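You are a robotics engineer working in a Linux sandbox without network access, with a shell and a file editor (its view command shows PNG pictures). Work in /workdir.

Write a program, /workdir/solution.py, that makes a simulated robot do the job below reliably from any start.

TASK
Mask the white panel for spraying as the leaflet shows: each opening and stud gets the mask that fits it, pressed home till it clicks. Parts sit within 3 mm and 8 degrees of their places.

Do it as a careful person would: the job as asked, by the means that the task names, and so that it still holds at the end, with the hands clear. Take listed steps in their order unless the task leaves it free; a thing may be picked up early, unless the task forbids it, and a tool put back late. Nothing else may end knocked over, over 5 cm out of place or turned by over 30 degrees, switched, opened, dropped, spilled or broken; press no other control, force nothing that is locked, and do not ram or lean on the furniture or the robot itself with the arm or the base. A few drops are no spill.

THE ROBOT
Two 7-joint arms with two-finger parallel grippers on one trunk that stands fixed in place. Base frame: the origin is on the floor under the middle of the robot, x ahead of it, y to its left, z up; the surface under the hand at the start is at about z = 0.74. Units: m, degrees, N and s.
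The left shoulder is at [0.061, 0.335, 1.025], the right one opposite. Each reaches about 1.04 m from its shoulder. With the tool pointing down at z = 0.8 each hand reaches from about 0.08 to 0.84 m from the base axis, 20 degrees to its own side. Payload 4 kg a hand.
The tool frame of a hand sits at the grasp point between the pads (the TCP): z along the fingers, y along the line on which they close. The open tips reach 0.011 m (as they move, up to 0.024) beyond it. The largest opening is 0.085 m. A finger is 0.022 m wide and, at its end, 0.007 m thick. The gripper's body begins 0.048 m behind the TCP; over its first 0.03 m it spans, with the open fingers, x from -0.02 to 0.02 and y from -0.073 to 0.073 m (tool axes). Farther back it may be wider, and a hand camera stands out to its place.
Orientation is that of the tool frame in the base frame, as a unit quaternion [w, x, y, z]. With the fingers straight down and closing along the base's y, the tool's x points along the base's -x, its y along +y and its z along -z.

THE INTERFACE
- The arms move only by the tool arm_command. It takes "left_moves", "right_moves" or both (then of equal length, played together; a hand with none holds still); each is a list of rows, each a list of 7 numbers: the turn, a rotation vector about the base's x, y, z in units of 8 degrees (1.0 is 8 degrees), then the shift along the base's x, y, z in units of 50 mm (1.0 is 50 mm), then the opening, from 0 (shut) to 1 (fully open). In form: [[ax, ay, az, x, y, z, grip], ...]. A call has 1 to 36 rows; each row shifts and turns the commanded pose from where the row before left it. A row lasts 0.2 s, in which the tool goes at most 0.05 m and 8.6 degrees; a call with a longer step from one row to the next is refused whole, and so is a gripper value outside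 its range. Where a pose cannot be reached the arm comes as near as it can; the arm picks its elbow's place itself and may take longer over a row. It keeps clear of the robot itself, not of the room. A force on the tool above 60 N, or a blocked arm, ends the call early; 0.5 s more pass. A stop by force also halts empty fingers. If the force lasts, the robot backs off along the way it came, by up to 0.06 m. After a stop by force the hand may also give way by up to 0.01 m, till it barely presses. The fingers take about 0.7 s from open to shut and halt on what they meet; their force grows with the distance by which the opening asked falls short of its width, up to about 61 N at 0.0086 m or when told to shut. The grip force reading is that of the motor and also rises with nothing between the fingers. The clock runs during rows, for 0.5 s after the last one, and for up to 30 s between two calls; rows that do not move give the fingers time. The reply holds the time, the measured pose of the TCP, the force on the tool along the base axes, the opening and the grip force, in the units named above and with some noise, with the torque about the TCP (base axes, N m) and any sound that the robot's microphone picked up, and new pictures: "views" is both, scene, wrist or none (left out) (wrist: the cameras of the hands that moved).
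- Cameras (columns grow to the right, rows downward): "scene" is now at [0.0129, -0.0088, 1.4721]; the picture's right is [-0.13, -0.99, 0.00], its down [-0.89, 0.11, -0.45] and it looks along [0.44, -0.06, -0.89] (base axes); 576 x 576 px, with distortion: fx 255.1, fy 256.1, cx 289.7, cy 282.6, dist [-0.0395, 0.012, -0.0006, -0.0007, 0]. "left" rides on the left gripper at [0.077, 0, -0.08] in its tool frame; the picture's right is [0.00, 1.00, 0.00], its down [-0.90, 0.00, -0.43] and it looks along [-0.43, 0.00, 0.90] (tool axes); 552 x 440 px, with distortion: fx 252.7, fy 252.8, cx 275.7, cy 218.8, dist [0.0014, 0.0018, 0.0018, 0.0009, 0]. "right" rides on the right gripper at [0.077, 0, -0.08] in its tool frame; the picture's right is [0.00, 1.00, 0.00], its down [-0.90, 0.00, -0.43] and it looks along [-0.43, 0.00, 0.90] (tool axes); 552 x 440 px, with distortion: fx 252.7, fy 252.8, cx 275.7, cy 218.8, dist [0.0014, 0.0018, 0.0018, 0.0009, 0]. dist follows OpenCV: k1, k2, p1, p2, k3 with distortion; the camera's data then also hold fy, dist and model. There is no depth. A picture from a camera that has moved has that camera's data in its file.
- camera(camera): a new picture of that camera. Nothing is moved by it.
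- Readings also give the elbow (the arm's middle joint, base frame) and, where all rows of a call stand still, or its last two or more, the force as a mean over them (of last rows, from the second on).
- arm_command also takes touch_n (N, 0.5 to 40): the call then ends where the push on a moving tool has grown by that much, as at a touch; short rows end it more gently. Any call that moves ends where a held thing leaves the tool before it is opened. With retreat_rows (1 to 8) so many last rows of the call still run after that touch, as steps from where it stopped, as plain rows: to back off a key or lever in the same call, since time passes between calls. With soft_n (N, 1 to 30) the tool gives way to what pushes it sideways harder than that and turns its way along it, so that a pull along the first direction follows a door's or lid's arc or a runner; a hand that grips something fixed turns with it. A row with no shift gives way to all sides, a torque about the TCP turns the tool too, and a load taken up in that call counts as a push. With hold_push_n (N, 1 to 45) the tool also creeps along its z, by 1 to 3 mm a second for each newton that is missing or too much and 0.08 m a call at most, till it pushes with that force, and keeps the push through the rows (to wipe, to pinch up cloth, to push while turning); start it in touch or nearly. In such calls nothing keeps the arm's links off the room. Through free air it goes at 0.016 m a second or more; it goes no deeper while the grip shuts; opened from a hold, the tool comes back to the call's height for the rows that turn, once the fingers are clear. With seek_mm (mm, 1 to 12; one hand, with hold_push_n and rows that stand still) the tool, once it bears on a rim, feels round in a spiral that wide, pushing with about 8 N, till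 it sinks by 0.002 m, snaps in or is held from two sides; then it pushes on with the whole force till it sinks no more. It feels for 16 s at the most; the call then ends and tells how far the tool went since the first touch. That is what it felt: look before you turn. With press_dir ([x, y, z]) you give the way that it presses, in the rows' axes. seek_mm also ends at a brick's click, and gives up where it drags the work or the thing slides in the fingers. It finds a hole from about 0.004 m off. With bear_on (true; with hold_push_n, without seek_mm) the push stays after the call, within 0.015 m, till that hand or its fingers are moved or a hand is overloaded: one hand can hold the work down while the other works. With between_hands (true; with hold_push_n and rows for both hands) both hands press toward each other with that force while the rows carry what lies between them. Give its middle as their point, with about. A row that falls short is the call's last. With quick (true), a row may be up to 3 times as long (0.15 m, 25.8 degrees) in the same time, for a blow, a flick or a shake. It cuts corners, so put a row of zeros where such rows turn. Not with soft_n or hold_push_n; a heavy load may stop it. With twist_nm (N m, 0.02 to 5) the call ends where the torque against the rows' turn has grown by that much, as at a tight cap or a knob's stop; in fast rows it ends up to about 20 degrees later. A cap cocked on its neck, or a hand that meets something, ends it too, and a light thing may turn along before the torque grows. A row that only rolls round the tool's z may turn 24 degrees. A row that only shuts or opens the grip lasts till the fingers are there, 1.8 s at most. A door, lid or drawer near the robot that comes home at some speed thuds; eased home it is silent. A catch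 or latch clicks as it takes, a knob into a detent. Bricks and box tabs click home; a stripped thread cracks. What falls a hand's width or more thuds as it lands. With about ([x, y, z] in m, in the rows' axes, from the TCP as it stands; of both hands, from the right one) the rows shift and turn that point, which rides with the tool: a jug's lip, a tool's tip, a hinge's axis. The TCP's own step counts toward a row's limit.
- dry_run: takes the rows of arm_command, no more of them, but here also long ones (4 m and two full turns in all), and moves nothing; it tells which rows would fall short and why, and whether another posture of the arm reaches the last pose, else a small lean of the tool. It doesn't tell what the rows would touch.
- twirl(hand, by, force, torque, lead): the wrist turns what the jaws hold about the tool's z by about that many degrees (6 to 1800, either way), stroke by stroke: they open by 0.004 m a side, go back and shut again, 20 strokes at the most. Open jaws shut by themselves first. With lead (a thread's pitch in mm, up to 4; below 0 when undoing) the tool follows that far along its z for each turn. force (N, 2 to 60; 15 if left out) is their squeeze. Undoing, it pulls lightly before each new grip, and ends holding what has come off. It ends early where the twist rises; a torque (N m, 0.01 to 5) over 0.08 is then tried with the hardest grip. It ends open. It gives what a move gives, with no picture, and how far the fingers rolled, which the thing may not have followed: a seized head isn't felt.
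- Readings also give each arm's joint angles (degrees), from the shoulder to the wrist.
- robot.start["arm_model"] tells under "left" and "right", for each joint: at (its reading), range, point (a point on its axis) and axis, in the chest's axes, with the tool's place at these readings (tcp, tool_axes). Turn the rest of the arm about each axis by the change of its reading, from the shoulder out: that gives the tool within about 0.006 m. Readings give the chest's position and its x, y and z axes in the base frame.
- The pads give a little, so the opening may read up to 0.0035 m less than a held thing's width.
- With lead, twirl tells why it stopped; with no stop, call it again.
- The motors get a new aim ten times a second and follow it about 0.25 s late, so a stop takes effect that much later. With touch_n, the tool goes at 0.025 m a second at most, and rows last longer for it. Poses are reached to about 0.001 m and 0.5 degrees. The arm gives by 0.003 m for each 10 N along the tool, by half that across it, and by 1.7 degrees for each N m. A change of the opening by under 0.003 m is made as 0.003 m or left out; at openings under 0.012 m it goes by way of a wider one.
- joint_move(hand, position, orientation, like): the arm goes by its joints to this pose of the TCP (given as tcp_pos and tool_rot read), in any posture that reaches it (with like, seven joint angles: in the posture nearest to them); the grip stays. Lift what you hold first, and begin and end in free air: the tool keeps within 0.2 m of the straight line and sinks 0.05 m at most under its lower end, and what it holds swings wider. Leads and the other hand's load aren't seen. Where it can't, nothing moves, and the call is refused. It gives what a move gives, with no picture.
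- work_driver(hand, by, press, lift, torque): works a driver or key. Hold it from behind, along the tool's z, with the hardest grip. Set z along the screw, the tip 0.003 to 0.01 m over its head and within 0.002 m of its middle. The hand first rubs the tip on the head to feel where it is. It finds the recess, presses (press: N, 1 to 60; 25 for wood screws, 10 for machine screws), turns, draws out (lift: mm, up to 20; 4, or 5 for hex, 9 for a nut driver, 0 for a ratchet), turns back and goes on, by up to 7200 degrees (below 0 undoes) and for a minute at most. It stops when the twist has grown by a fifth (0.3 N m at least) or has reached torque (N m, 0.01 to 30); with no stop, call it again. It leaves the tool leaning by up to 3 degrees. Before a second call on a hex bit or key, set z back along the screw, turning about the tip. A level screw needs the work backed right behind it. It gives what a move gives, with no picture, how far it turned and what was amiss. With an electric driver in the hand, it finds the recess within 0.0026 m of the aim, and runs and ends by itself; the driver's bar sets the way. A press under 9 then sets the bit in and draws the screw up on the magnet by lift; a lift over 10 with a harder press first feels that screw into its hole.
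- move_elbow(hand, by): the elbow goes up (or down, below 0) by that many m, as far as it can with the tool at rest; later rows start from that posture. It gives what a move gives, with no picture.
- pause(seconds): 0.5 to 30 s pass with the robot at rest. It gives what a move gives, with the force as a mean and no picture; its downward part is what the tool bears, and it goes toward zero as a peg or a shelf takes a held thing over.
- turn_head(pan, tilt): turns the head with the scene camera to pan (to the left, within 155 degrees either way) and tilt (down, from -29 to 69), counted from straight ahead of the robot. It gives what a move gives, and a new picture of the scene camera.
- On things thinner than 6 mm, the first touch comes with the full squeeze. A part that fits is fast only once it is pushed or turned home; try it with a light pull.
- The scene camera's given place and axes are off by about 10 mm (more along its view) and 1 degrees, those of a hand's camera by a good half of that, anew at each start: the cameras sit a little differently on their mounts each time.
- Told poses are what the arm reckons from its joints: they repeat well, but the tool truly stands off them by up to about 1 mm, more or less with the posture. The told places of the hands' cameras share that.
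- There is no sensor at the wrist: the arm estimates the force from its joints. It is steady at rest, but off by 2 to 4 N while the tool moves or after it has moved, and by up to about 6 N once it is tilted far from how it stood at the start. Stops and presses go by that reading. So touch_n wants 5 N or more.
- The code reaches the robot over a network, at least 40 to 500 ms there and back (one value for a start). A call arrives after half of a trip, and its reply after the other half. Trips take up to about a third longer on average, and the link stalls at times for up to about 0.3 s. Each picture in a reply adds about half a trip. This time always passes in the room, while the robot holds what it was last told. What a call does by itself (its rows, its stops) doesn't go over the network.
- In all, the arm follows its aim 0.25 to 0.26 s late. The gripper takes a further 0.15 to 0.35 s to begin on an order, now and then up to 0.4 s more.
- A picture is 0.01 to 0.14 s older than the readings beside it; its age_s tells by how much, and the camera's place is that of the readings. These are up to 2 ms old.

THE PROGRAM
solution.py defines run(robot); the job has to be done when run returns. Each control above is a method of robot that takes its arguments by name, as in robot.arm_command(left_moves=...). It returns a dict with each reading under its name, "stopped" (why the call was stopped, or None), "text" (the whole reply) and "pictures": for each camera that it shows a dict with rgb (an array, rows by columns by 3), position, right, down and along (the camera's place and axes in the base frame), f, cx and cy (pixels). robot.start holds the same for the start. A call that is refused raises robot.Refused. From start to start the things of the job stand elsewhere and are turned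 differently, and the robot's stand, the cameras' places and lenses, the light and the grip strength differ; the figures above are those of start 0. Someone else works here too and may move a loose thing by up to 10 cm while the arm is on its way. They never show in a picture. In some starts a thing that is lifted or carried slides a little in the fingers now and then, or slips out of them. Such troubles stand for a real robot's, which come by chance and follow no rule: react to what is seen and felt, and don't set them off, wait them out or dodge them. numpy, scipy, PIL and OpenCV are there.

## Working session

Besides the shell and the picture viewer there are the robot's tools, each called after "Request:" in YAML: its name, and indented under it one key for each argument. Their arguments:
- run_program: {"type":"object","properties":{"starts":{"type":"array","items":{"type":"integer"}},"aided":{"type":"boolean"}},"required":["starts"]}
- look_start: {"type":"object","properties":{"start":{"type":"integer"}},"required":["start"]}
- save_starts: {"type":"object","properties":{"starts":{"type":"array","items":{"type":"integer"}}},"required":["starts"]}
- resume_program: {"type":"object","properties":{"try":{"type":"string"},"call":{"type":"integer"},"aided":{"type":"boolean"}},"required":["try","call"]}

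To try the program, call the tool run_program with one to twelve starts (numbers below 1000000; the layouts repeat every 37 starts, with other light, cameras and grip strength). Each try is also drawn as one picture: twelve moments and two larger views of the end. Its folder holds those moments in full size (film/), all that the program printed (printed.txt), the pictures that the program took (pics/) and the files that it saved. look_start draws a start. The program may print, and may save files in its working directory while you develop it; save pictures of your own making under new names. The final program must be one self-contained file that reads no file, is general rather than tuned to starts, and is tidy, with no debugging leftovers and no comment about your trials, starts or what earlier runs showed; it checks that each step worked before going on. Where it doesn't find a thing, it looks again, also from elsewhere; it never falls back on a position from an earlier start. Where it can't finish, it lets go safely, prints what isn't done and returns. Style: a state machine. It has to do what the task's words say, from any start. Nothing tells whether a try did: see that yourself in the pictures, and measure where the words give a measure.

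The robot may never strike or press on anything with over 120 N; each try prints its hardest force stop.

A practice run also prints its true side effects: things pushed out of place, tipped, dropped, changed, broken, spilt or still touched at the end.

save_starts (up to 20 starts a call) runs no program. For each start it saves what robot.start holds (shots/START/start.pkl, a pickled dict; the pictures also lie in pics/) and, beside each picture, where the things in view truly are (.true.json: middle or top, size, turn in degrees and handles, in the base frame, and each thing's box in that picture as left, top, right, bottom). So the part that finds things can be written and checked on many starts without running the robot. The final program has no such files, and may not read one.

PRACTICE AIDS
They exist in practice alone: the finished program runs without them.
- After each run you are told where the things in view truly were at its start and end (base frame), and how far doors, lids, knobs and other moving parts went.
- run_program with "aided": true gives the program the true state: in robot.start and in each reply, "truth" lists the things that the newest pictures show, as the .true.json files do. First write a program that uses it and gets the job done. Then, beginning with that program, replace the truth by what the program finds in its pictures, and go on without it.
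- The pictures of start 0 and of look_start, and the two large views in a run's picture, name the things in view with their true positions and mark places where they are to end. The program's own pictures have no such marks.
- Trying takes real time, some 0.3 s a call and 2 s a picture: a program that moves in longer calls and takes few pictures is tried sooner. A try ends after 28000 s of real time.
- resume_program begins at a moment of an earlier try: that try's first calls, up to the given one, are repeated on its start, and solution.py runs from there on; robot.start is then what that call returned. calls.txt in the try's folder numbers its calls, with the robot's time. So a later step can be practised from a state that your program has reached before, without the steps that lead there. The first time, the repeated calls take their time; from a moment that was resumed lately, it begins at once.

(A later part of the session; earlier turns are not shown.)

```bash
cd /workdir; cat src/d_* src/e_* 
```

```text
# ---------------------------------------------------------------- landmarks: the panel, the racks, the pads

PANEL_TOP = TABLE_Z + 42 * MM
PANEL_HALF = (65, 110)
ROUND_HOLES = ((48, 94, 3.7), (48, -94, 3.7), (-48, 94, 3.7), (-48, -94, 3.7),
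               (36, -44, 12), (-30, 12, 7), (-36, 52, 7))
SQUARE_HOLES = ((36, 30, 14, 28), (0, 82, 4.4, 12.1), (0, -82, 4.4, 12.1))
RACKS, RACK_LEVEL = ((-25, 225, 100, 55), (-25, -225, 100, 55)), -28
ARM_SLACK = np.array([0.7, 0.7, 0.7, 3, 3, 3]) * MM
MOUNT_SLACK = np.array([8, 8, 8, 20, 20, 20]) * MM


def edge(start, end, dark, spacing):
    """Marks along an edge given in mm. Each is a point, the edge's direction, and the way to its dark side."""
    points = np.linspace(start, end, int(3 + norm(np.subtract(end, start)) / spacing))
    return [(point * MM, unit(np.subtract(end, start)), dark) for point in points]


def rectangle(x, y, hx, hy, z, outward, corner, spacing):
    marks = []
    for n, reach, length in ((X, hx, hy), (-X, hx, hy), (Y, hy, hx), (-Y, hy, hx)):
        middle, span = (x, y, z) + n * (reach + 0.15 * outward), np.cross(Z, n) * (length - corner)
        marks += edge(middle - span, middle + span, outward * n, spacing)
    return marks


def panel_marks():
    marks = rectangle(0, 0, *PANEL_HALF, 0, 1, 12, 8)
    for hole in SQUARE_HOLES:
        marks += rectangle(*hole, 0, -1, 2, 8)
    for x, y, r in ROUND_HOLES:
        for a in np.linspace(0, 2 * np.pi, int(10 + 2 * r), endpoint=False):
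            n = spin(Z * a) @ X
            marks.append((((x, y, 0) + (r - 0.15) * n) * MM, np.cross(Z, n), -n))
    return marks


def pad_marks(side):
    """The edges of a fully open finger's pad, in the tool frame."""
    inner, backing, outer = 42.5 * side, 43.85 * side, 49 * side
    return (edge((-10.8, inner, -22), (-10.8, inner, 6), X, 3) + edge((-7, inner, 11), (7, inner, 11), -Z, 2)
            + edge((11, backing, -23), (11, backing, 7), -side * Y, 3)
            + edge((11, outer, -23), (11, outer, -2), side * Y, 3))


PANEL_MARKS = np.array(panel_marks())
BENCH_MARKS = np.array(panel_marks() + [mark for rack in RACKS for mark in rectangle(*rack, RACK_LEVEL, 1, 12, 8)])
PAD_MARKS = np.array(pad_marks(1) + pad_marks(-1))


def panel_template(yaw):
    grid = level_grid(np.arange(-90.0, 91), np.arange(-130.0, 131), 0) @ spin(Z * yaw)
    x, y = grid[..., 0], grid[..., 1]
    shade = np.where((abs(x) < PANEL_HALF[0]) & (abs(y) < PANEL_HALF[1]), 1, 0.4)
    for a, b, r in ROUND_HOLES:
        shade[np.hypot(x - a, y - b) < r] = 0
    for a, b, hx, hy in SQUARE_HOLES:
        shade[(abs(x - a) < hx) & (abs(y - b) < hy)] = 0
    return cv2.GaussianBlur(shade.astype(np.float32), (0, 0), 1.5)[::2, ::2]


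def spot_panel(view, yaws=range(-20, 21, 2)):
    """How well the panel's drawing matches somewhere in the view, and the rough pose there."""
    xs, ys = np.arange(0.28, 1.0, 2 * MM), np.arange(-0.5, 0.5, 2 * MM)
    top = view.sample(view.rgb[..., 2].astype(np.float32), level_grid(xs, ys, PANEL_TOP))
    best = (0, None)
    for yaw in np.radians(yaws):
        template = panel_template(yaw)
        _, score, _, (col, row) = cv2.minMaxLoc(cv2.matchTemplate(top, template, cv2.TM_CCOEFF_NORMED))
        if score > best[0]:
            x, y = xs[row + template.shape[0] // 2], ys[col + template.shape[1] // 2]
            best = (score, flat_pose(x, y, PANEL_TOP, yaw))
    return best


class Trace:
    """Marks that were found in a picture, within reach pixels of where they were expected."""

    def __init__(self, view, image, frame, marks, reach, solids=(), dimmest=0.62):
        self.view = view
        points = carry(frame, marks[:, 0])
        uv = view.project(points)
        along, dark = (view.project(points + 1e-4 * marks[:, i] @ frame[:3, :3].T) - uv for i in (1, 2))
        across = along[:, ::-1] * (1, -1) / (np.linalg.norm(along, axis=1)[:, None] + 1e-12)
        across *= np.sign((dark * across).sum(1))[:, None]
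        steps = np.arange(-reach - 2, reach + 2.01, 0.25)
        scan = uv[:, None] + across[:, None] * steps[None, :, None]
        distances = np.linalg.norm(points - view.eye, axis=1)
        good = view.inside(scan, 1).all(1) & ((points - view.eye) @ view.camera[:3, 2] > 0.5 * distances)
        good &= view.to_solids((points - view.eye) / distances[:, None], solids, points[0], 1) > distances
        shade = map_coordinates(image.astype(float), [scan[..., 1], scan[..., 0]], order=1)
        bright = np.percentile(shade[good, 0], 75) if good.any() else 255
        fall = -4 * gaussian_filter1d(shade, 2, axis=1, order=1)
        middle = fall[:, 1:-1]
        peaks = (middle > fall[:, :-2]) & (middle >= fall[:, 2:]) & (abs(steps[1:-1]) <= reach)
        peaks &= middle > np.maximum(0.04 * bright, 0.3 * middle.max(1, keepdims=True))
        good &= peaks.any(1) & (shade[:, 0] > dimmest * bright)
        k, i = peaks.argmax(1) + 1, np.arange(len(uv))
        a, b, c = fall[i, k - 1], fall[i, k], fall[i, k + 1]
        offset = steps[k] + 0.125 * (a - c) / np.minimum(a - 2 * b + c, -1e-9)
        self.points, self.pixels, self.across = marks[good, 0], (uv + across * offset[:, None])[good], across[good]

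    def errors(self, camera, frame):
        return ((self.view.project(carry(frame, self.points), camera) - self.pixels) * self.across).sum(1)


def register(view, panel, marks, slack, reaches, solids=()):
    """Corrects one view's camera by the landmarks. Returns how many agree, and the covariance of its pose."""
    base, image = view.told @ view.hand.mount_error, view.rgb.min(2)
    for reach in reaches:
        trace = Trace(view, image, panel, marks, reach, list(solids) + view.grippers)

        def residual(x):
            return np.concatenate([soften(trace.errors(base @ nudge(x), panel), 0.15 * reach) / 0.5, x / slack])

        view.local = nudge(gauss_newton(residual, small_step(view.local), 6))
    errors = trace.errors(view.camera, panel)
    agree = abs(errors) < 0.8
    J = np.column_stack([trace.errors(view.camera @ nudge(1e-5 * e), panel) - errors for e in np.eye(6)])[agree] / 1e-5
    return int(agree.sum()), np.linalg.inv(J.T @ J + np.diag(slack ** -2.0))


def centre_on_panel(view, panel):
    """Moves a view's camera so that the panel shows where it is expected; False if it doesn't show."""
    score, seen = spot_panel(view, np.degrees(rotvec(panel[:3, :3])[2]) + np.arange(-4, 5, 2))
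    if score < 0.55 or gap(seen, panel)[0] > 0.04:
        return False
    view.local = inverse(view.camera) @ panel @ inverse(seen) @ view.camera @ view.local
    return True


def trace_pads(views, reach):
    """The pads' edges in the mean of one hand's pictures, in which only the open fingers stand still."""
    image = np.mean([np.sqrt(view.rgb[..., 1].astype(float)) for view in views], axis=0)
    return Trace(views[0], image, views[0].tool, PAD_MARKS, reach, dimmest=0)


def adjust(hands, panel, cameras, pads):
    """Sets the cameras' mounts so that they best explain the registered cameras and the pads; returns the panel."""
    def unpack(x):
        return {hand: nudge(x[6 * i:6 * i + 6]) for i, hand in enumerate(hands)}, panel @ flat_pose(*x[-4:])

    def residual(x):
        mounts, moved = unpack(x)
        out = [x[:-4] / np.tile(MOUNT_SLACK, len(hands)), [(moved[2, 3] - PANEL_TOP) / MM]]
        for view, camera, weight in cameras:
            miss = inverse(moved @ inverse(panel) @ camera) @ view.told @ mounts[view.hand]
            out.append(soften(weight @ small_step(miss), 3))
        for trace in pads:
            out.append(soften(trace.errors(trace.view.told @ mounts[trace.view.hand], trace.view.tool), 1))
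        return np.concatenate(out)

    start = np.concatenate([small_step(hand.mount_error) for hand in hands] + [np.zeros(4)])
    mounts, moved = unpack(gauss_newton(residual, start, 12))
    for hand in hands:
        hand.mount_error = mounts[hand]
    return moved


def calibrate(views, panel, hands):
    """Finds how the cameras sit on their hands. Returns the panel's exact pose and the views that show it."""
    for pad_reach in (0, 7, 3):
        cameras = []
        for view in views:
            if pad_reach or centre_on_panel(view, panel):
                marks, reaches = (BENCH_MARKS, (4, 2, 1.5)) if pad_reach else (PANEL_MARKS, (5, 3, 2, 1.5))
                count, covariance = register(view, panel, marks, 2 * MOUNT_SLACK, reaches)
                if count >= 90:
                    weight = np.linalg.cholesky(np.linalg.inv(covariance + np.diag(ARM_SLACK ** 2))).T
                    cameras.append((view, view.camera, weight))
            view.local = np.eye(4)
        pads = [trace_pads([view for view in views if view.hand is hand], pad_reach) for hand in hands if pad_reach]
        panel = adjust(hands, panel, cameras, pads)
    return panel, [view for view, _, _ in cameras]


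def balance(views, panel):
    """Takes each camera's white from the panel's top."""
    spots = carry(panel, level_grid(np.arange(-55, 56, 10) * MM, np.arange(-100, 101, 10) * MM, 0))
    for hand in {view.hand for view in views}:
        shades = np.vstack([view.sample(view.rgb, spots)[view.inside(view.project(spots), 2)]
                            for view in views if view.hand is hand])
        hand.white = np.median(shades[shades.min(1) >= np.percentile(shades.min(1), 25)], axis=0)


# ---------------------------------------------------------------- the masks

class Kind:
    """A sort of mask, made of convex pieces that are given as sections (z, radius) or (z, half x, half y) in mm.

    Its z axis runs from the nose to the handle, with z = 0 where it comes to rest on the panel.
    """

    def __init__(self, name, colour, pieces, places, oval=(1, 1)):
        self.name, self.colour = name, colour
        self.round = len(pieces[0][0]) == 2
        self.sections = [np.array([(s[0], s[1], s[-1]) for s in piece]) * MM for piece in pieces]
        self.foot, self.top = self.sections[0][0, 0], self.sections[-1][-1, 0]
        self.middle = Z * (self.foot + self.top) / 2
        self.places = [pose(turn(Z, 90), (x * MM, y * MM, 0)) for x, y in places]
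        a = np.linspace(0, 2 * np.pi, 24, endpoint=False)
        circle = np.column_stack([np.cos(a), np.sin(a)])
        square = circle / abs(circle).max(1, keepdims=True)
        self.pieces = [self.rings(piece, circle * oval if self.round else square[3::6]) for piece in self.sections]
        levels = np.vstack([np.linspace(a, b, 2 + int((b[0] - a[0]) / (3 * MM)))
                            for piece in self.sections for a, b in zip(piece, piece[1:])])
        self.outline = self.rings(levels, circle[::2] if self.round else square)
        self.radius = float(np.linalg.norm(self.outline - self.middle, axis=1).max())
        self.facets = ConvexHull(self.outline - self.middle).equations
        self.boxes = np.array([(piece.min(0), piece.max(0)) for piece in self.pieces])
        self.twists = (0,) if self.round else (0, 90)
        self.rolls = [pose(turn(Z, roll)) for roll in range(0, 360, 15 if self.round else 180)]

    @staticmethod
    def rings(sections, shape):
        return np.vstack([np.column_stack([shape * (hx, hy), np.full(len(shape), z)]) for z, hx, hy in sections])

    def laid_flat(self, R):
        """The orientation in which the mask comes to lie when it is let go at R on level ground."""
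        for _ in range(2):
            under = self.facets[np.argmax(self.facets[:, :3] @ -R[2] / -self.facets[:, 3]), :3]
            R = swing(R @ under, -Z) @ R
        return R

    def squared(self, T, across):
        """The same pose; a round mask is rolled until its y axis is as near as can be to a direction."""
        x = np.cross(across, T[:3, 2])
        return pose(axes(T[:3, 2], x), T[:3, 3]) if self.round and norm(x) > 0.05 else T


def plug(nose, flange, handle):
    return (((-9, nose - 1.7), (-4.6, nose - 0.3), (0, nose)), ((0, flange), (3, flange)),
            ((3, handle), (21, handle)), ((21, handle + 0.5), (24, handle + 0.5)))


def cover(x, y, handle):
    return (((-7.3, x - 1.9, y - 1.5), (-3.7, x - 0.2, y - 0.2), (0, x, y)),
            ((0, x + 3.5, y + 3.5), (2.5, x + 3.5, y + 3.5)), ((2.5, handle, 5.6), (22.7, handle, 5.6)))


STUDS, CAP_SHAPE = ((-8, -38), (-46, -24), (-46, -58)), (((0, 6.45), (20.3, 6.45), (23.7, 4.7)),)
KINDS = (Kind('window mask', 'black', cover(28, 14, 15.3), [(36, 30)]),
         Kind('slot mask', 'purple', cover(12, 4.4, 11), [(0, 82), (0, -82)]),
         Kind('large plug', 'green', plug(12, 15.5, 8.2), [(36, -44)]),
         Kind('medium plug', 'blue', plug(7.1, 10.6, 6.2), [(-30, 12), (-36, 52)]),
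         Kind('cap', 'yellow', CAP_SHAPE, STUDS),
         Kind('small plug', 'red', plug(3.7, 7.2, 6.1), [(48, 94), (48, -94), (-48, 94), (-48, -94)]))
WINDOW, CAP = KINDS[0], KINDS[4]
STUD = Kind('stud', 'yellow', (((0, 3), (13.5, 3)),), STUDS)


def carrying_grip(kind):
    """The opening to ask for; a cap is hollow rubber and gets half the squeeze."""
    return 6 * MM if kind is CAP else 0.0


def as_held(kind, opening):
    """The shape between the fingers, in which a cap turns oval."""
    if kind is not CAP:
        return kind
    flat = min(1, (opening + 0.3 * MM) / (2 * CAP.sections[0][0, 1]))
    return Kind(CAP.name, CAP.colour, CAP_SHAPE, STUDS, (1.6 - 0.6 * flat, flat))


class Mask:
    """One mask with its pose: in the base frame, or in the tool frame while a hand holds it."""

    def __init__(self, kind, T, score=1.0):
        self.kind, self.pose, self.score = kind, T, score
        self.flat, self.hollow = False, 0.0

    @property
    def middle(self):
        return carry(self.pose, self.kind.middle)

    @property
    def axis(self):
        return self.pose[:3, 2]

    def turn_over(self):
        self.pose = self.pose @ pose(turn(Y, 180), 2 * self.kind.middle)
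        self.hollow = -self.hollow
```

```bash
cd /workdir; cat src/f_* src/g_* 
```

```text
# ---------------------------------------------------------------- fitting a mask to its silhouettes

def matte(rgb, mask, coloured):
    """The share of each pixel that a mask covers, by unmixing the colours on both sides of its border."""
    def nearby(region):
        weight = region.astype(np.float32)
        total = cv2.GaussianBlur(weight, (0, 0), 1.2)[..., None]
        return cv2.GaussianBlur(rgb * weight[..., None], (0, 0), 1.2) / (total + 1e-9), total[..., 0] > 0.01

    core, halo = grown(mask, -1), grown(mask, 2)
    (fore, has_fore), (back, has_back) = nearby(core), nearby(~halo)
    contrast = fore - back
    probe = contrast - 0.7 * coloured * contrast.mean(2, keepdims=True)
    share = ((rgb - back) * probe).sum(2) / ((contrast * probe).sum(2) + 1e-6)
    return np.where(halo & ~core & has_fore & has_back, np.clip(share, 0, 1), mask).astype(np.float32)


def crossings(share, known):
    """Where the share passes one half between known pixels, with the directions in which it falls."""
    fall = -np.stack(np.gradient(cv2.GaussianBlur(share, (0, 0), 1))[::-1], -1)
    points, normals = [np.zeros((0, 2))], [np.zeros((0, 2))]
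    for dx, dy in ((1, 0), (0, 1)):
        here, there = np.s_[:share.shape[0] - dy, :share.shape[1] - dx], np.s_[dy:, dx:]
        a, b = share[here], share[there]
        rows, cols = np.nonzero(((a > 0.5) != (b > 0.5)) & known[here] & known[there])
        u = (0.5 - a[rows, cols]) / (b[rows, cols] - a[rows, cols])
        points.append(np.column_stack([cols + u * dx, rows + u * dy]))
        normals.append(fall[rows, cols] + fall[rows + dy, cols + dx])
    normals = np.vstack(normals)
    return np.vstack(points), normals / (np.linalg.norm(normals, axis=1, keepdims=True) + 1e-9)


class Sighting:
    """What one view shows of a kind's colour around a place: its region, its contour, and what is hidden."""

    def __init__(self, view, kind, place, radius, bench, others=()):
        sunken = kind is not WINDOW and bench.in_trough(place)
        self.view, self.kind, self.ground = view, kind, bench.support if sunken else bench.ground
        ball = view.project(place + radius * np.vstack([view.camera[:3, :2].T, -view.camera[:3, :2].T]))
        self.corner = np.clip(ball.min(0) - 3, 0, view.size).astype(int)
        x1, y1 = np.clip(ball.max(0) + 4, 0, view.size).astype(int)
        window = np.s_[self.corner[1]:y1, self.corner[0]:x1]
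        colour = view.shows(kind.colour)[window]
        self.distance = norm(place - view.eye)
        self.scale = view.focal[0] / max((place - view.eye) @ view.camera[:3, 2], 0.02)
        self.usable = min(colour.shape) > 8 and angle(place - view.eye, view.camera[:3, 2]) < 60
        if not self.usable:
            return
        pixels = np.indices(colour.shape)[::-1].reshape(2, -1).T + self.corner
        rays = view.rays(pixels)
        fixed = view.to_solids(rays, bench.fixtures, place, radius)
        hidden = fixed < self.distance + 3 * MM
        hidden &= view.eye[2] + fixed * rays[:, 2] > bench.ground.at(place) + 3 * MM
        hidden |= view.to_solids(rays, view.grippers, place, radius) < self.distance + (1 if kind is WINDOW else 0.012)
        if kind is WINDOW:
            hidden |= np.isfinite(view.to_solids(rays, bench.dark_holes(), place, radius))
        hidden = (hidden | ~view.inside(pixels, 1)).reshape(colour.shape)
        if sunken:
            beyond = view.to_solids(rays, [(bench.foot, TROUGH[None])], place, radius)
            rim = (np.isfinite(beyond) & (beyond > fixed + MM)).reshape(colour.shape)
            hidden |= rim & ~grown(grown(colour & rim, -1), 5)
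        for other in KINDS[1:]:
            if other.colour != kind.colour:
                hidden |= grown(grown(view.shows(other.colour)[window], -1), 1)
        for mask in others:
            hidden |= self.render(mask.pose, mask.kind, colour.shape) > 0.5
        self.known = ~grown(hidden, 1)
        colour = binary_fill_holes(grown(grown(colour, -1), 2) & colour)
        self.share = matte((view.rgb[window] / view.hand.white).astype(np.float32), colour, kind is not WINDOW)
        points, self.normals = crossings(self.share, grown(self.known, -1))
        self.contour = view.flatten(points + self.corner) if len(points) else points

    def in_sight(self, points):
        pixels = self.view.project(points) - self.corner
        return map_coordinates(self.known, [pixels[..., 1], pixels[..., 0]], order=0)

    def above_ground(self, T, piece):
        """A piece's corners, with those that are sunk in a hole brought up to its rim."""
        points = carry(T, piece)
        points[:, 2] = np.maximum(points[:, 2], self.ground.at(points, -3))
        return points

    def render(self, T, kind, shape, slip=0):
        image = np.zeros(np.multiply(shape, 3), np.uint8)
        for piece in kind.pieces:
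            uv = (self.view.project(self.above_ground(T, piece)) + slip - self.corner) * 3 + 1
            cv2.fillConvexPoly(image, cv2.convexHull(np.round(uv * 4).astype(np.int32)), 255, shift=2)
        return cv2.resize(image, shape[::-1], interpolation=cv2.INTER_AREA) / 255

    def compare(self, T, slip):
        """Areas (m²) of the silhouette at T: in sight, lacking the colour, and with the colour just outside it."""
        model = self.render(T, self.kind, self.share.shape, slip)
        band = grown(model > 0.5, max(2, int(round(3 * MM * self.scale)))) & self.known
        miss = (model - self.share)[band]
        return np.array([model[band].sum(), miss[miss > 0].sum(), -miss[miss < 0].sum()]) / self.scale ** 2

    def equations(self, T, slip):
        """The contour's distances (pixels) from the silhouette, and their slopes by shift, turn and slip."""
        camera, q = self.view.camera, self.contour - slip / self.view.focal
        best, i = np.full(len(q), np.inf), np.arange(len(q))
        normals, touch = np.zeros((len(q), 2)), np.zeros((len(q), 3))
        for piece in self.kind.pieces:
            points = carry(inverse(camera), self.above_ground(T, piece))
            flat = points[:, :2] / points[:, 2:]
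            a = cv2.convexHull(flat.astype(np.float32), returnPoints=False)[:, 0]
            b = np.roll(a, -1)
            edge = flat[b] - flat[a]
            length = np.hypot(*edge.T) + 1e-12
            n = edge[:, ::-1] * (1, -1) / length[:, None]
            outside = q @ n.T - (flat[a] * n).sum(1)
            k = outside.argmax(1)
            nearer = outside[i, k] < best
            u = np.clip(((q - flat[a[k]]) * edge[k]).sum(1) / length[k] ** 2, 0, 1)[:, None]
            best[nearer], normals[nearer] = outside[i, k][nearer], n[k][nearer]
            touch[nearer] = ((1 - u) * points[a[k]] + u * points[b[k]])[nearer]
        focal = self.view.focal[0]
        pull = np.column_stack([normals, -(normals * q).sum(1)]) * focal / touch[:, 2:] @ camera[:3, :3].T
        lever = carry(camera, touch) - carry(T, self.kind.middle)
        agree = (normals * self.normals).sum(1) > 0.2
        return best[agree] * focal, np.hstack([pull, np.cross(lever, pull), normals])[agree]


def spread(frame, shifts, degrees):
    """The weights of a guess that is good to so many m along, and degrees about, the axes of a frame."""
    weights = np.zeros((6, 6))
    weights[:3, :3] = frame @ np.diag(np.broadcast_to(shifts, 3) ** -2.0) @ frame.T
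    weights[3:, 3:] = frame @ np.diag(np.radians(np.broadcast_to(degrees, 3)) ** -2.0) @ frame.T
    return weights


LOOSE = spread(np.eye(3), 15 * MM, 40)
LYING_FLAT = spread(np.eye(3), 15 * MM, (0.1, 0.1, 40))


def resting(kind, T, floor):
    """How far the mask floats over the floor, and how that changes by shift and turn."""
    points = carry(T, kind.outline)
    gaps = points[:, 2] - floor(points)
    share = np.exp((gaps.min() - gaps) / (0.4 * MM))
    lever = share @ points / share.sum() - carry(T, kind.middle)
    return gaps.min(), np.concatenate([Z, np.cross(lever, Z)])


def align(kind, T, sightings, floor=None, weights=LOOSE, reaches=(4, 4, 3, 2, 1.5, 1, 0.7, 0.5, 0.5)):
    """Moves a guessed pose until the silhouettes lie on the contours; points beyond reach (mm) count little.

    Each picture may slip as far as its camera's place is in doubt. The score is 1 for an exact match.
    """
    guess, slips = Mask(kind, T), np.zeros((len(sightings), 2))
    for reach in reaches:
        middle = carry(T, kind.middle)
        H, g = np.zeros((6 + slips.size,) * 2), np.zeros(6 + slips.size)
        H[:6, :6] = weights
        g[:6] = -weights @ np.concatenate([middle - guess.middle, rotvec(T[:3, :3] @ guess.pose[:3, :3].T)])
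        if floor:
            height, slope = resting(kind, T, floor)
            w = 1 / ((0.2 * MM) ** 2 + (0.1 * height) ** 2)
            H[:6, :6] += w * np.outer(slope, slope)
            g[:6] -= w * height * slope
        for i, sighting in enumerate(sightings):
            r, J = sighting.equations(T, slips[i])
            w = 0.3 / (1 + (r / max(0.7, reach * MM * sighting.scale)) ** 2) ** 2
            own, firmness = [6 + 2 * i, 7 + 2 * i], (sighting.view.doubt * sighting.scale) ** -2
            unknowns = list(range(6)) + own
            H[np.ix_(unknowns, unknowns)] += J.T @ (J * w[:, None])
            g[unknowns] += J.T @ (w * r)
            H[own, own] += firmness
            g[own] -= firmness * slips[i]
        step = np.linalg.solve(H, g)
        R = spin(step[3:6]) @ T[:3, :3]
        T, slips = pose(R, middle + step[:3] - R @ kind.middle), slips + step[6:].reshape(-1, 2)
    seen, lacking, beside = sum((s.compare(T, slip) for s, slip in zip(sightings, slips)), np.zeros(3))
    strain = sum((norm(slip) / s.scale / (s.view.doubt + MM)) ** 2 for s, slip in zip(sightings, slips))
    if seen < 40 * MM ** 2:
        return Mask(kind, T, 0)
    afloat = min(0.1, abs(resting(kind, T, floor)[0]) / 0.05) if floor else 0
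    return Mask(kind, T, 1 - (lacking + beside) / seen - 0.02 * strain / len(sightings) - afloat)


def attitudes(kind):
    """Orientations from which any of the mask's can be reached by aligning, each with a bonus if it is a usual one."""
    rolls, yaws = ((0,), (0,)) if kind.round else ((90, 0), range(0, 180, 20))
    upright = [(0.1 * (tilt == 0), turn(Z, yaw) @ turn(Y, tilt)) for tilt in (0, 180) for yaw in yaws]
    return upright + [(0.1 * (tilt == 95 and roll == rolls[0]), turn(Z, yaw) @ turn(Y, tilt) @ turn(Z, roll))
                      for tilt in (45, 95, 135) for roll in rolls for yaw in range(0, 360, 20)]


def search(kind, place, floor, sightings):
    """The best fitting mask near a place, in whatever attitude."""
    cell, half, ground = 2 * MM, 2 * kind.radius, place[2] - 7 * MM
    ticks, corner = np.arange(0, 2 * half, cell), np.array([place[0] - half, place[1] - half, ground - half / 2])
    voxels = corner + np.stack(np.meshgrid(ticks, ticks, ticks, indexing='ij'), -1)
    votes = np.zeros(voxels.shape[:3] + (2,))
    for sighting in sightings:
        uv = (sighting.view.project(voxels) - sighting.corner).astype(np.float32).reshape(len(ticks), -1, 2)
        layers = np.dstack([sighting.share * sighting.known, sighting.known]).astype(np.float32)
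        votes += cv2.remap(layers, uv, None, cv2.INTER_LINEAR).reshape(votes.shape)
    height = voxels[..., 2] - ground
    hull = ((votes[..., 0] + 0.25) / (votes[..., 1] + 0.5)) ** 2 * (height > -11 * MM)
    near = np.linalg.norm(voxels[..., :2] - place[:2], axis=-1) < 0.8 * kind.radius
    near &= (np.indices(hull.shape).sum(0) % 2 == 0) & (height > 3 * MM) & (height < 25 * MM)
    middles = voxels[near][np.argsort(-hull[near])[:300]]
    body = 0.9 * (kind.outline[::(len(kind.outline) // 50) | 1] - kind.middle)
    seeds = []
    for bonus, R in attitudes(kind):
        index = np.round((middles[:, None] + body @ R.T - corner) / cell).astype(int).clip(0, len(ticks) - 1)
        filled = hull[index[..., 0], index[..., 1], index[..., 2]].mean(1)
        seeds.append((filled.max() + bonus, R, middles[filled.argmax()]))
    seeds.sort(key=lambda seed: -seed[0])

    def tried(R, middle, flat, **options):
        R = kind.laid_flat(R) if flat else R
        T = pose(R, middle - R @ kind.middle)
        T = shifted(T, -Z * np.clip(resting(kind, T, floor)[0], -8 * MM, 8 * MM))
        mask = align(kind, T, sightings, floor, LYING_FLAT if flat else LOOSE, **options)
        mask.flat = flat
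        return mask

    def best_of(masks):
        return max(masks, key=lambda mask: mask.score + 0.02 * mask.flat)

    fits = []
    for _, R, middle in seeds[:30]:
        fits.append(tried(R, middle, False, reaches=(4, 4, 3, 2, 1.5)))
        if len(fits) >= 6 and not 0.55 < best_of(fits).score < 0.86:
            break
    best = best_of(fits)
    twists = [np.eye(3), turn(X, 180)] + [turn(axis, 90) for axis in (X, Y, -X, -Y, Z) if not kind.round]
    return best_of([tried(best.pose[:3, :3] @ twist, best.middle, flat) for twist in twists for flat in (False, True)])


def roughness(view, cap):
    """How much the shade of a cap's top face departs from an even slope; a bore there makes it high."""
    spots = level_grid(np.arange(-1, 1.01, 0.125), np.arange(-1, 1.01, 0.125), 1).reshape(-1, 3)
    spots = spots[np.hypot(spots[:, 0], spots[:, 1]) <= 1]
    facing = CAP.squared(cap.pose, np.cross(cap.axis, view.eye - cap.middle))
    image = cv2.GaussianBlur(view.rgb[..., :2].mean(2).astype(np.float32), (0, 0), 0.5)
    shade = np.log(view.sample(image, carry(facing, spots * (3.5 * MM, 4.2 * MM, CAP.top))[None])[0] + 8)
    return float((shade - spots @ np.linalg.lstsq(spots, shade, rcond=None)[0]).std())


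def hollowness(cap, sightings):
    """Above 0 if the views show a cap's bore at its foot and its taper at its top, below 0 for the reverse."""
    turned = Mask(CAP, cap.pose)
    turned.turn_over()
    evidence = 0
    for sighting in sightings:
        weight, facing = min(1, sighting.scale * MM / 1.4) ** 4, cap.axis @ unit(sighting.view.eye - cap.middle)
        ways = [align(CAP, way.pose, [sighting], None, spread(np.eye(3), 3 * MM, (0.1, 0.1, 3)), (2, 1, 0.5, 0.5))
                for way in (cap, turned)]
        if sighting.in_sight(carry(cap.pose, CAP.outline)).mean() > 0.9:
            evidence += weight * np.clip((ways[0].score - ways[1].score) / 0.01, -1, 1)
        near = ways[int(facing < 0)]
        if abs(facing) > 0.35 and sighting.in_sight(carry(near.pose, CAP.outline[-12:])).mean() > 0.7:
            evidence -= weight * np.sign(facing) * np.clip((roughness(sighting.view, near) - 0.052) / 0.02, -1, 1.5)
    return evidence


# ---------------------------------------------------------------- the bench and what lies on it

# In mm from the middle of the panel's foot: plate, panel, clamps, racks, rack pegs, the neighbour's nozzle stand.
FIXTURES = np.array([(-75, -130, 0, 75, 130, 12), (-65, -110, 12, 65, 110, 42),
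                     (-14, 111, 12, 14, 128, 30), (-14, -128, 12, 14, -111, 30),
                     (-125, 170, 0, 75, 280, 14), (-125, -280, 0, 75, -170, 14),
                     (-62, -227, 14, -58, -223, 24), (-97, -191, 14, -93, -187, 24),
                     (-97, -263, 14, -93, -259, 24), (5, -510, 0, 45, -412, 40)]).reshape(-1, 2, 3) * MM
POCKETS = ((45, 225, 15, 29), (-5, 197, 6, 13), (-5, 253, 6, 13), (45, -225, 12, 12), (-5, -199, 7, 7),
           (-5, -251, 7, 7), (-52, 199, 4, 4), (-52, 251, 4, 4), (-97, 199, 4, 4), (-97, 251, 4, 4))
# The rack's pocket for the window mask, which is wide enough for a small mask to lie in.
TROUGH = np.array([(30, 196, 3), (60, 254, 14)]) * MM
LEAFLET_HALF, LEAFLET_DEPTH, LEAFLET_HEIGHT, LEAFLET_SLOPE = 0.21, 0.195, 0.265, 1.75
NEIGHBOURS_LEAFLETS = ((0.11, -0.62), (0.11, 0.76))
TABLE_FRONT, WALL = -0.21, 0.31
MAP_CORNER, MAP_SHAPE = np.array([0.1, -0.9]), (1100, 1800)
LEAST_SCORE = 0.68


class Relief:
    """A map of heights with cells of 1 mm, and its versions with the obstacles widened."""

    def __init__(self, heights=None):
        self.heights = np.full(MAP_SHAPE, TABLE_Z, np.float32) if heights is None else heights.copy()
        self.widened = {}

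    def add(self, points, cut=False):
        """Raises the map (or cuts it down) to the points' greatest height, all over their convex footprint."""
        cells = (points[:, :2] - MAP_CORNER) / MM
        low = np.clip(cells.min(0).astype(int), 0, MAP_SHAPE)
        patch = self.heights[low[0]:max(0, int(cells[:, 0].max()) + 2), low[1]:max(0, int(cells[:, 1].max()) + 2)]
        if patch.size:
            hull = cv2.convexHull(np.round(cells - low)[:, ::-1].astype(np.int32))
            drawn = cv2.fillConvexPoly(patch.copy(), hull, float(points[:, 2].max()))
            patch[:] = drawn if cut else np.maximum(patch, drawn)

    def add_box(self, frame, box, cut=False):
        self.add(carry(frame, list(itertools.product(*np.transpose(box)))), cut)

    def add_leaflet(self, frame):
        for x in np.arange(0, LEAFLET_DEPTH, 2 * MM):
            top = min(LEAFLET_HEIGHT, LEAFLET_SLOPE * (x + 2 * MM))
            self.add_box(frame, [(x, -LEAFLET_HALF, 0), (x + 2 * MM, LEAFLET_HALF, top)])

    def at(self, points, widen=0):
        """The greatest height within so many mm of each point; the least, if they are negative."""
        if widen not in self.widened:
            shape = cv2.MORPH_ELLIPSE if widen < 6 else cv2.MORPH_RECT
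            disc = cv2.getStructuringElement(shape, (2 * abs(widen) + 1,) * 2)
            self.widened[widen] = (cv2.dilate if widen > 0 else cv2.erode)(self.heights, disc)
        cells = np.round((np.asarray(points)[..., :2] - MAP_CORNER) / MM).astype(int)
        return self.widened[widen][cells[..., 0].clip(0, MAP_SHAPE[0] - 1), cells[..., 1].clip(0, MAP_SHAPE[1] - 1)]

    def room(self, points, widen):
        """How far the lowest of the points stays above the map."""
        return float((points[..., 2] - self.at(points, widen)).min())


class Bench:
    """The work place as far as it is known: the panel, its surroundings, and the masks."""

    def __init__(self):
        self.loose, self.seated, self.studs, self.clutter = [], {}, [], []
        self.panel = self.foot = self.fixtures = self.leaflets = self.ground = self.support = None
        self.fixed = Relief(Relief().heights + 0.12)
        self.relief_key = self.last_relief = None

    def set_up(self, panel, leaflet=None):
        """Draws the fixed things; while the leaflet's place is unknown, it may be anywhere behind the panel."""
        self.panel, self.foot = panel, shifted(panel, Z * (TABLE_Z - PANEL_TOP))
        self.fixtures = [(self.foot, FIXTURES)]
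        self.studs = [Mask(STUD, panel @ place) for place in STUD.places]
        self.ground = Relief()
        for box in FIXTURES[[0, 1, 4, 5]]:
            self.ground.add_box(self.foot, box)
        self.support = Relief(self.ground.heights)
        for x, y, hx, hy in POCKETS:
            self.support.add_box(self.foot, np.array([(x - hx, y - hy, 3), (x + hx, y + hy, 3)]) * MM, cut=True)
        self.fixed = Relief()
        for box in list(FIXTURES) + [[(WALL, -1.5, 0), (1, 1.5, 0.6)]]:
            self.fixed.add_box(self.foot, box)
        guesses = [(0.085, -0.09), (0.085, 0.09)] if leaflet is None else []
        self.leaflets = [self.foot @ flat_pose(x, y, 0, 0) for x, y in list(NEIGHBOURS_LEAFLETS) + guesses]
        self.leaflets += [] if leaflet is None else [leaflet]
        for frame in self.leaflets:
            self.fixed.add_leaflet(frame)
        if leaflet is not None:
            sheet = np.array([[(0, -LEAFLET_HALF, -3 * MM), (0.306, LEAFLET_HALF, 0)]])
            self.fixtures.append((leaflet @ pose(spin(-Y * np.arctan(LEAFLET_SLOPE))), sheet))
        self.relief_key = None

    def point(self, x, y, z=0):
        return carry(self.foot, (x, y, z))

    def place(self, kind, index):
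        return self.panel @ kind.places[index]

    def free_places(self, kind):
        return [index for index in range(len(kind.places)) if (kind, index) not in self.seated]

    def in_trough(self, place):
        return box_distance(carry(inverse(self.foot), [place]), TROUGH[None]) < 9 * MM

    def dark_holes(self):
        holes = [(x, y, r, r) for x, y, r in ROUND_HOLES] + list(SQUARE_HOLES[len(self.seated) > 0:])
        return [(self.panel, np.array([[(x - a, y - b, -1), (x + a, y + b, 0)] for x, y, a, b in holes]) * MM)]

    def register(self, view, held=()):
        """Corrects a view's camera by the panel and the racks; returns how many of their marks agree."""
        solids = [(mask.pose, mask.kind.boxes + [[-1.5 * MM], [1.5 * MM]]) for mask in self.things() + list(held)]
        return register(view, self.panel, BENCH_MARKS, 2 * ARM_SLACK, (4, 2, 1.5), solids)[0]

    def floor(self, points):
        """What each point may rest on; one that seems to lie deep in a wall is taken to be beside it."""
        near = self.support.at(points, -2)
        return np.where(points[:, 2] > near - 3 * MM, near, self.support.at(points, -6))

    def things(self):
        return self.studs + list(self.seated.values()) + self.loose

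    def relief(self, without=()):
        masks = [mask for mask in self.things() if mask not in without]
        key = [mask.pose.tobytes() for mask in masks] + [len(self.clutter)]
        if key != self.relief_key:
            self.relief_key, self.last_relief = key, Relief(self.fixed.heights)
            for mask in masks:
                for piece in mask.kind.pieces:
                    self.last_relief.add(carry(mask.pose, piece))
            for points in self.clutter:
                self.last_relief.add(points)
        return self.last_relief

    def headroom(self, points):
        """The room that a moving hand has beyond its safety margin."""
        return self.relief().room(points, 15) - 15 * MM

    def votes(self, views, colour, points):
        """For each point, how many views show the colour there and how many have it in sight."""
        hits, sights = np.zeros((2, len(points)))
        for view in views:
            pixels, lines = view.project(points), points - view.eye
            distances = np.linalg.norm(lines, axis=1)
            open_to_view = view.inside(pixels, 1) & (lines @ view.camera[:3, 2] > 0.5 * distances)
            cover = view.to_solids(lines / distances[:, None], self.fixtures + view.grippers, points[0], 2)
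            open_to_view &= cover > distances
            sights += open_to_view
            hits += open_to_view & (map_coordinates(view.shows(colour), pixels.T[::-1], order=0) > 0)
        return hits, sights

    def find_leaflet(self, views):
        """The leaflet's front edge: behind it no view shows the bare table."""
        xs, ys = np.arange(0.04, 0.26, 2 * MM), np.arange(-0.38, 0.35, 2 * MM)
        grid = carry(self.foot, level_grid(xs, ys, 0))
        free = np.max([view.sample(view.shows('table').astype(np.float32), grid) for view in views], axis=0)
        best = (-np.inf, None)
        for yaw in np.radians(np.arange(-10, 10.1, 0.5)):
            local = level_grid(np.arange(-0.036, 0.11, 2 * MM), np.arange(-0.24, 0.241, 2 * MM), 0) @ spin(Z * yaw)
            beyond = np.maximum(-local[..., 0], abs(local[..., 1]) - LEAFLET_HALF)
            template = np.clip(beyond / MM, -1, 1) * (abs(beyond) < 12 * MM) * (local[..., 0] < 0.08)
            scores = cv2.matchTemplate(2 * free - 1, template.astype(np.float32), cv2.TM_CCORR)
            _, score, _, (col, row) = cv2.minMaxLoc(scores)
            if score / abs(template).sum() > best[0]:
                best = (score / abs(template).sum(), self.foot @ flat_pose(xs[row] + 0.036, ys[col] + 0.24, 0, yaw))
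        return best[1] if best[0] > 0.4 else None

    def sightings(self, views, kind, place, radius, mask=None):
        """The best sightings of a place, with all known masks but this one left out of them."""
        others = [other for other in self.things() if other is not mask and other.kind.colour == kind.colour
                  and norm(other.middle - place) < 0.15]
        found = []
        for view in sorted(views, key=lambda view: norm(view.eye - place)):
            if len(found) < 5 and view.inside(view.project(place), 3):
                sighting = Sighting(view, kind, place, radius, self, others)
                found += [sighting] if sighting.usable and len(sighting.contour) >= 15 else []
        return found

    def patches(self, views, kind):
        """Groups of points, just above the ground, where most views that see them show the kind's colour."""
        cell = 2 * MM
        grid = carry(self.foot, level_grid(np.arange(TABLE_FRONT, WALL - 0.02, cell), np.arange(-0.56, 0.53, cell), 0))
        grid[..., 2] = self.ground.at(grid) + 7 * MM
        maybe = np.max([view.sample(view.shows(kind.colour).astype(np.uint8), grid) for view in views], axis=0) > 0
        maybe &= self.fixed.at(grid) < grid[..., 2] + 6 * MM
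        if maybe.any():
            hits, sights = self.votes(views, kind.colour, grid[maybe])
            maybe[maybe] = (hits >= 0.6 * sights) & (hits >= 2)
        count, labels = cv2.connectedComponents(grown(grown(maybe, -1), 1).astype(np.uint8))
        return [grid[labels == label] for label in range(1, count)]

    def find_masks(self, views):
        """Finds the loose masks anew; other things of their colours become clutter."""
        self.loose, self.clutter = [], []
        for kind in KINDS:
            for points in self.patches(views, kind):
                self.explain(views, kind, points)
            found = sorted((mask for mask in self.loose if mask.kind is kind), key=lambda mask: -mask.score)
            for mask in found[len(self.free_places(kind)):]:
                self.loose.remove(mask)
                self.clutter.append(carry(mask.pose, kind.outline))

    def explain(self, views, kind, points):
        """Fits masks to a patch of colour until little of it is left."""
        for _ in range(4):
            points = self.unexplained(points, kind)
            if len(points) < (175 if kind is WINDOW else 15):
                return
            middle = points[np.linalg.norm(points - points.mean(0), axis=1).argmin()]
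            sightings = self.sightings(views, kind, middle, 2 * kind.radius)
            plausible = len(sightings) > 1 and len(points) < 250 * (kind.radius / 0.018) ** 2
            mask = search(kind, middle, self.floor, sightings) if plausible else None
            if mask is None or mask.score < LEAST_SCORE:
                if middle[2] < PANEL_TOP:
                    self.clutter.append(points + Z * min(0.03, 0.002 * np.sqrt(len(points))))
                return
            if kind is CAP:
                mask.hollow = hollowness(mask, sightings)
                if mask.hollow < 0:
                    mask.turn_over()
            self.loose.append(mask)

    def unexplained(self, points, kind):
        for mask in self.things():
            if mask.kind.colour == kind.colour and len(points):
                outline = carry(mask.pose, mask.kind.outline)[:, :2] / MM
                hull = cv2.convexHull(outline.astype(np.float32))
                points = points[[cv2.pointPolygonTest(hull, (x, y), True) < -3 for x, y in points[:, :2] / MM]]
        return points
```

```bash
cd /workdir; cat src/h_* 
```

```text
# ---------------------------------------------------------------- commanding the arms

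RELEASE = 8 * MM
FEELING_PUSH, PUSHES, DABS = 8, (22, 34, 45), 12


class Setback(Exception):
    """A step didn't work; the job goes on by recovering from it."""


class Rig:
    """Both arms behind the robot's interface: plays tracks of poses and finds safe routes."""

    def __init__(self, robot, bench):
        self.robot, self.bench = robot, bench
        self.hands = (Hand('left', robot.start), Hand('right', robot.start))
        self.clicked, self.stopped = False, None

    def other(self, hand):
        return self.hands[hand is self.hands[0]]

    def look(self, hand):
        return View(self.robot.camera(camera=hand.name)['pictures'][hand.name], hand, self.hands)

    def play(self, tracks, **options):
        """Moves hands along their tracks and lets them come to rest."""
        rows = {hand: self.rows(hand, track) for hand, track in tracks.items()}
        length = max(map(len, rows.values())) + 2
        for first in range(0, length, 36):
            moves = {hand.name + '_moves': [(own[i] if i < len(own) else [0.0] * 6) + [hand.grip / FULL_OPENING]
                                            for i in range(first, min(first + 36, length))]
                     for hand, own in rows.items()}
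            self.read(self.robot.arm_command(**moves, **options))
            if self.stopped or any(hand.stuck for hand in self.hands):
                return

    def read(self, reply):
        for hand in self.hands:
            hand.read(reply)
            hand.stuck = hand.name + ' hand out of reach' in reply['text']
        sounds = ' '.join(text for text in reply['text'].splitlines() if text.startswith('heard'))
        self.clicked |= 'snap' in sounds or 'click' in sounds
        self.stopped = reply['stopped']

    @staticmethod
    def rows(hand, track):
        steps = [hand.pose]
        for T in track:
            steps += line(steps[-1], T, 0.049)
        return [(np.degrees(rotvec(B[:3, :3] @ A[:3, :3].T)) / 8).tolist() + ((B - A)[:3, 3] / 0.05).tolist()
                for A, B in zip(steps, steps[1:])]

    def set_grip(self, hand, opening):
        hand.grip = float(min(opening, FULL_OPENING))
        self.play({hand: []})

    def glide(self, hand, goal, stride=0.02, **options):
        """Goes straight to the goal; False if the move was stopped."""
        self.play({hand: line(hand.pose, goal, stride)}, **options)
        return not self.stopped

    def settle(self, hand, goal):
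        """Goes straight to the goal and takes out what the arm falls short by."""
        for _ in range(3):
            if not self.glide(hand, goal):
                raise Setback(self.stopped)
            distance, degrees = gap(hand.pose, goal)
            if distance < 0.35 * MM and degrees < 0.5:
                break

    def feel_in(self, hand, goal):
        """Slides the open fingers round something; backs out again if they meet anything on the way."""
        self.settle(hand, backed(goal, 35 * MM))
        if not self.glide(hand, goal, 5 * MM, touch_n=7):
            if gap(hand.pose, goal)[0] > 2.5 * MM:
                self.glide(hand, backed(hand.pose, 40 * MM))
                raise Setback('the fingers met something on their way in')
            self.glide(hand, backed(hand.pose, 4 * MM))

    def let_go(self, hand, way_out):
        self.set_grip(hand, hand.opening + RELEASE + MM)
        hand.load = None
        self.glide(hand, shifted(hand.pose, way_out))

    def push(self, hand, force, way=-Z, **options):
        self.play({hand: [hand.pose] * 7}, hold_push_n=force, press_dir=way.tolist(), **options)

    def dab_round(self, hand, home, rim):
        """Tries the likeliest spots round a tool pose, away from those that missed, till the tool sinks below rim."""
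        def bell(centre, width):
            return np.exp(-((spots - centre)[:, :2] ** 2).sum(1) / (2 * width ** 2))

        spots = level_grid(*[np.linspace(-3, 3, 25) * MM] * 2, 0).reshape(-1, 3)
        odds, aim = bell(0, 1.5 * MM), 0
        for _ in range(DABS):
            miss = (hand.pose - home)[:3, 3]
            if miss[2] <= rim or self.clicked:
                return
            odds *= (1 - 0.8 * bell(miss, 0.8 * MM)) * (1 - 0.5 * bell(aim, 0.6 * MM))
            aim = spots[odds.argmax()]
            self.glide(hand, shifted(hand.pose, 3 * MM * Z))
            self.settle(hand, shifted(home, aim + Z * (rim + 6 * MM)))
            self.push(hand, FEELING_PUSH)

    def press_down(self, hand, home, rim, dab=False):
        """Presses towards a tool pose, ever harder until a click, then eases off.

        While the tool is more than rim above that pose, it only feels round for the way in: by sliding, or by dabs.
        Returns whether it clicked, and whether it found the way in.
        """
        def entered():
            offset = (hand.pose - home)[:3, 3]
            return offset[2] <= rim and norm(offset[:2]) < 6 * MM

        def under_way():
            return not self.clicked and entered() and hand.pose[2, 3] > home[2, 3] - 6 * MM

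        # An arm that bears down gives way outwards, so it is sent a little inwards.
        way = unit(0.2 * unit((hand.shoulder - home[:3, 3]) * (1, 1, 0)) - Z)
        self.clicked = False
        self.push(hand, FEELING_PUSH)
        if dab:
            self.dab_round(hand, home, rim)
        elif not self.clicked and not entered():
            self.push(hand, FEELING_PUSH, seek_mm=4)
        if under_way() and hand.grip > 0:
            self.set_grip(hand, 0)
        for force in PUSHES:
            if under_way():
                self.push(hand, force, way)
        if under_way():
            self.glide(hand, shifted(hand.pose, 2.5 * MM * way))
        outcome = self.clicked, self.clicked or entered()
        self.push(hand, 3, way)
        return outcome

    @staticmethod
    def apart(hand, A, other, B):
        """The room between two hands with their tools at A and B."""
        if other.load is not None:
            hand, A, other, B = other, B, hand, A
        return box_distance(carry(inverse(B) @ A, hand.skin()), hand_boxes(max(other.grip, other.opening)))

    def routes(self, hand, goal):
        """Tracks to the goal, the most direct first; near the bench they only go straight up and down."""
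        skin = hand.skin()
        start, end = (shifted(T, Z * max(0, -self.bench.headroom(carry(T, skin)))) for T in (hand.pose, goal))
        rise = line(hand.pose, start, 0.025) if start[2, 3] > hand.pose[2, 3] else []
        descent = line(end, goal, 0.025) if end[2, 3] > goal[2, 3] else []
        lifts = (0, 0.025, 0.05, 0.09, 0.15, 0.22)
        for aside, lifts in ((0, (None,) + lifts), (0.14 * hand.side * Y, lifts), (-0.12 * X, lifts), (0, lifts[4:])):
            for lift in lifts:
                height = max(start[2, 3], end[2, 3]) + (lift or 0)
                a, b = (T if lift is None else shifted(T, Z * (height - T[2, 3])) for T in (start, end))
                track = self.track_through(hand, [start, a, shifted(a, aside), shifted(b, aside), b, end])
                halves = [(A + B) / 2 for A, B in zip([start] + track, track)]
                if track and all(self.bench.headroom(carry(T, skin)) > -3 * MM for T in track + halves):
                    yield rise + track + descent
                    break

    @staticmethod
    def track_through(hand, stops):
        """A track through six stops that turns the way round which the wrist can follow; empty if there is none."""
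        for winding in (0, 1, -1):
            track = [hand.pulled_in(T) for i, (A, B) in enumerate(zip(stops, stops[1:]))
                     if i == 2 or not np.allclose(A, B) for T in blend(A, B, winding * (i == 2))]
            rolls = np.array([hand.joints] + [hand.posture(T) for T in track])[:, [4, 6]].sum(1)
            if abs(rolls[0] + ((np.diff(rolls) + 180) % 360 - 180).sum() - rolls[-1]) < 90:
                least = np.minimum(hand.leeway(stops[0]) - 2, (0,) * 7 + (9,))
                return track if all((hand.leeway(T) > least).all() for T in track) else []
        return []

    def clear_together(self, tracks):
        """Whether the hands keep apart when these tracks are played at once."""
        a, b = self.hands
        tracks = [[hand.pose] + tracks.get(hand, []) for hand in self.hands]
        least = min(0.035, *(0.8 * self.apart(a, tracks[0][i], b, tracks[1][i]) for i in (0, -1)))
        for i in range(max(map(len, tracks))):
            A, B = (track[min(i, len(track) - 1)] for track in tracks)
            if self.apart(a, A, b, B) <= least:
                return False
        return True

    def timed(self, goals):
        """Tracks to the goals, played at once or one after the other, on which the hands keep apart."""
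        for count in (1, 4):
            choices = [list(itertools.islice(self.routes(hand, goal), count)) for hand, goal in goals.items()]
            for choice in itertools.product(*choices):
                tracks = dict(zip(goals, choice))
                timings = [{**tracks, second: [second.pose] * int(share * len(tracks[first])) + tracks[second]}
                           for share in (0.5, 1) for first, second in itertools.permutations(tracks, 2)]
                for timing in filter(self.clear_together, [tracks] + timings):
                    return timing
        return None

    def travel(self, goals):
        """Takes hands to their goals; if there is no direct way, then by way of their parks."""
        for detour in [{}] + [{hand: hand.park} for hand in sorted(goals, key=lambda hand: hand.load is not None)]:
            for hand in goals:
                self.lift_elbow(hand)
                if hand.contorted() or hand in detour and not any(self.routes(hand, hand.park)):
                    self.straighten(hand)
            aside = detour and self.timed(detour)
            if aside:
                self.play(aside)
            tracks = None if aside and self.stopped else self.timed(goals)
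            if tracks:
                self.play(tracks)
            if (aside or tracks) and self.stopped:
                raise Setback(self.stopped)
            misses = np.array([gap(hand.pose, goal) for hand, goal in goals.items()])
            if tracks and (misses < (0.012, 6)).all():
                return
        raise Setback('no clear way for the arms')

    def lift_elbow(self, hand):
        if hand.shoulder[2] + hand.links(hand.pose)[0][2] - hand.elbow[2] > 0.04:
            self.read(self.robot.move_elbow(hand=hand.name, by=0.4))

    def straighten(self, hand):
        """Takes a hand up into free air and gives its arm the usual posture back."""
        self.glide(hand, shifted(hand.pose, (-0.05, 0, max(0.02, 0.96 - hand.pose[2, 3]))), 0.04)
        self.glide(hand, shifted(hand.pose, (0.24, 0.09 * hand.side, 0.27) - hand.stretch(hand.pose)), 0.04)
        self.lift_elbow(hand)
        roll, _, twist = hand.joints[4:]
        self.play({hand: hand.bending((roll, 35, twist))})
        self.play({hand: hand.bending((0, 50, np.clip(roll + twist, -120, 120)))})
        x, y, z, w = Rotation.from_matrix(hand.park[:3, :3]).as_quat().tolist()
        with suppress(self.robot.Refused):
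            self.read(self.robot.joint_move(hand=hand.name, position=hand.park[:3, 3].tolist(),
                                            orientation=[w, x, y, z], like=hand.posture(hand.park).tolist()))
```

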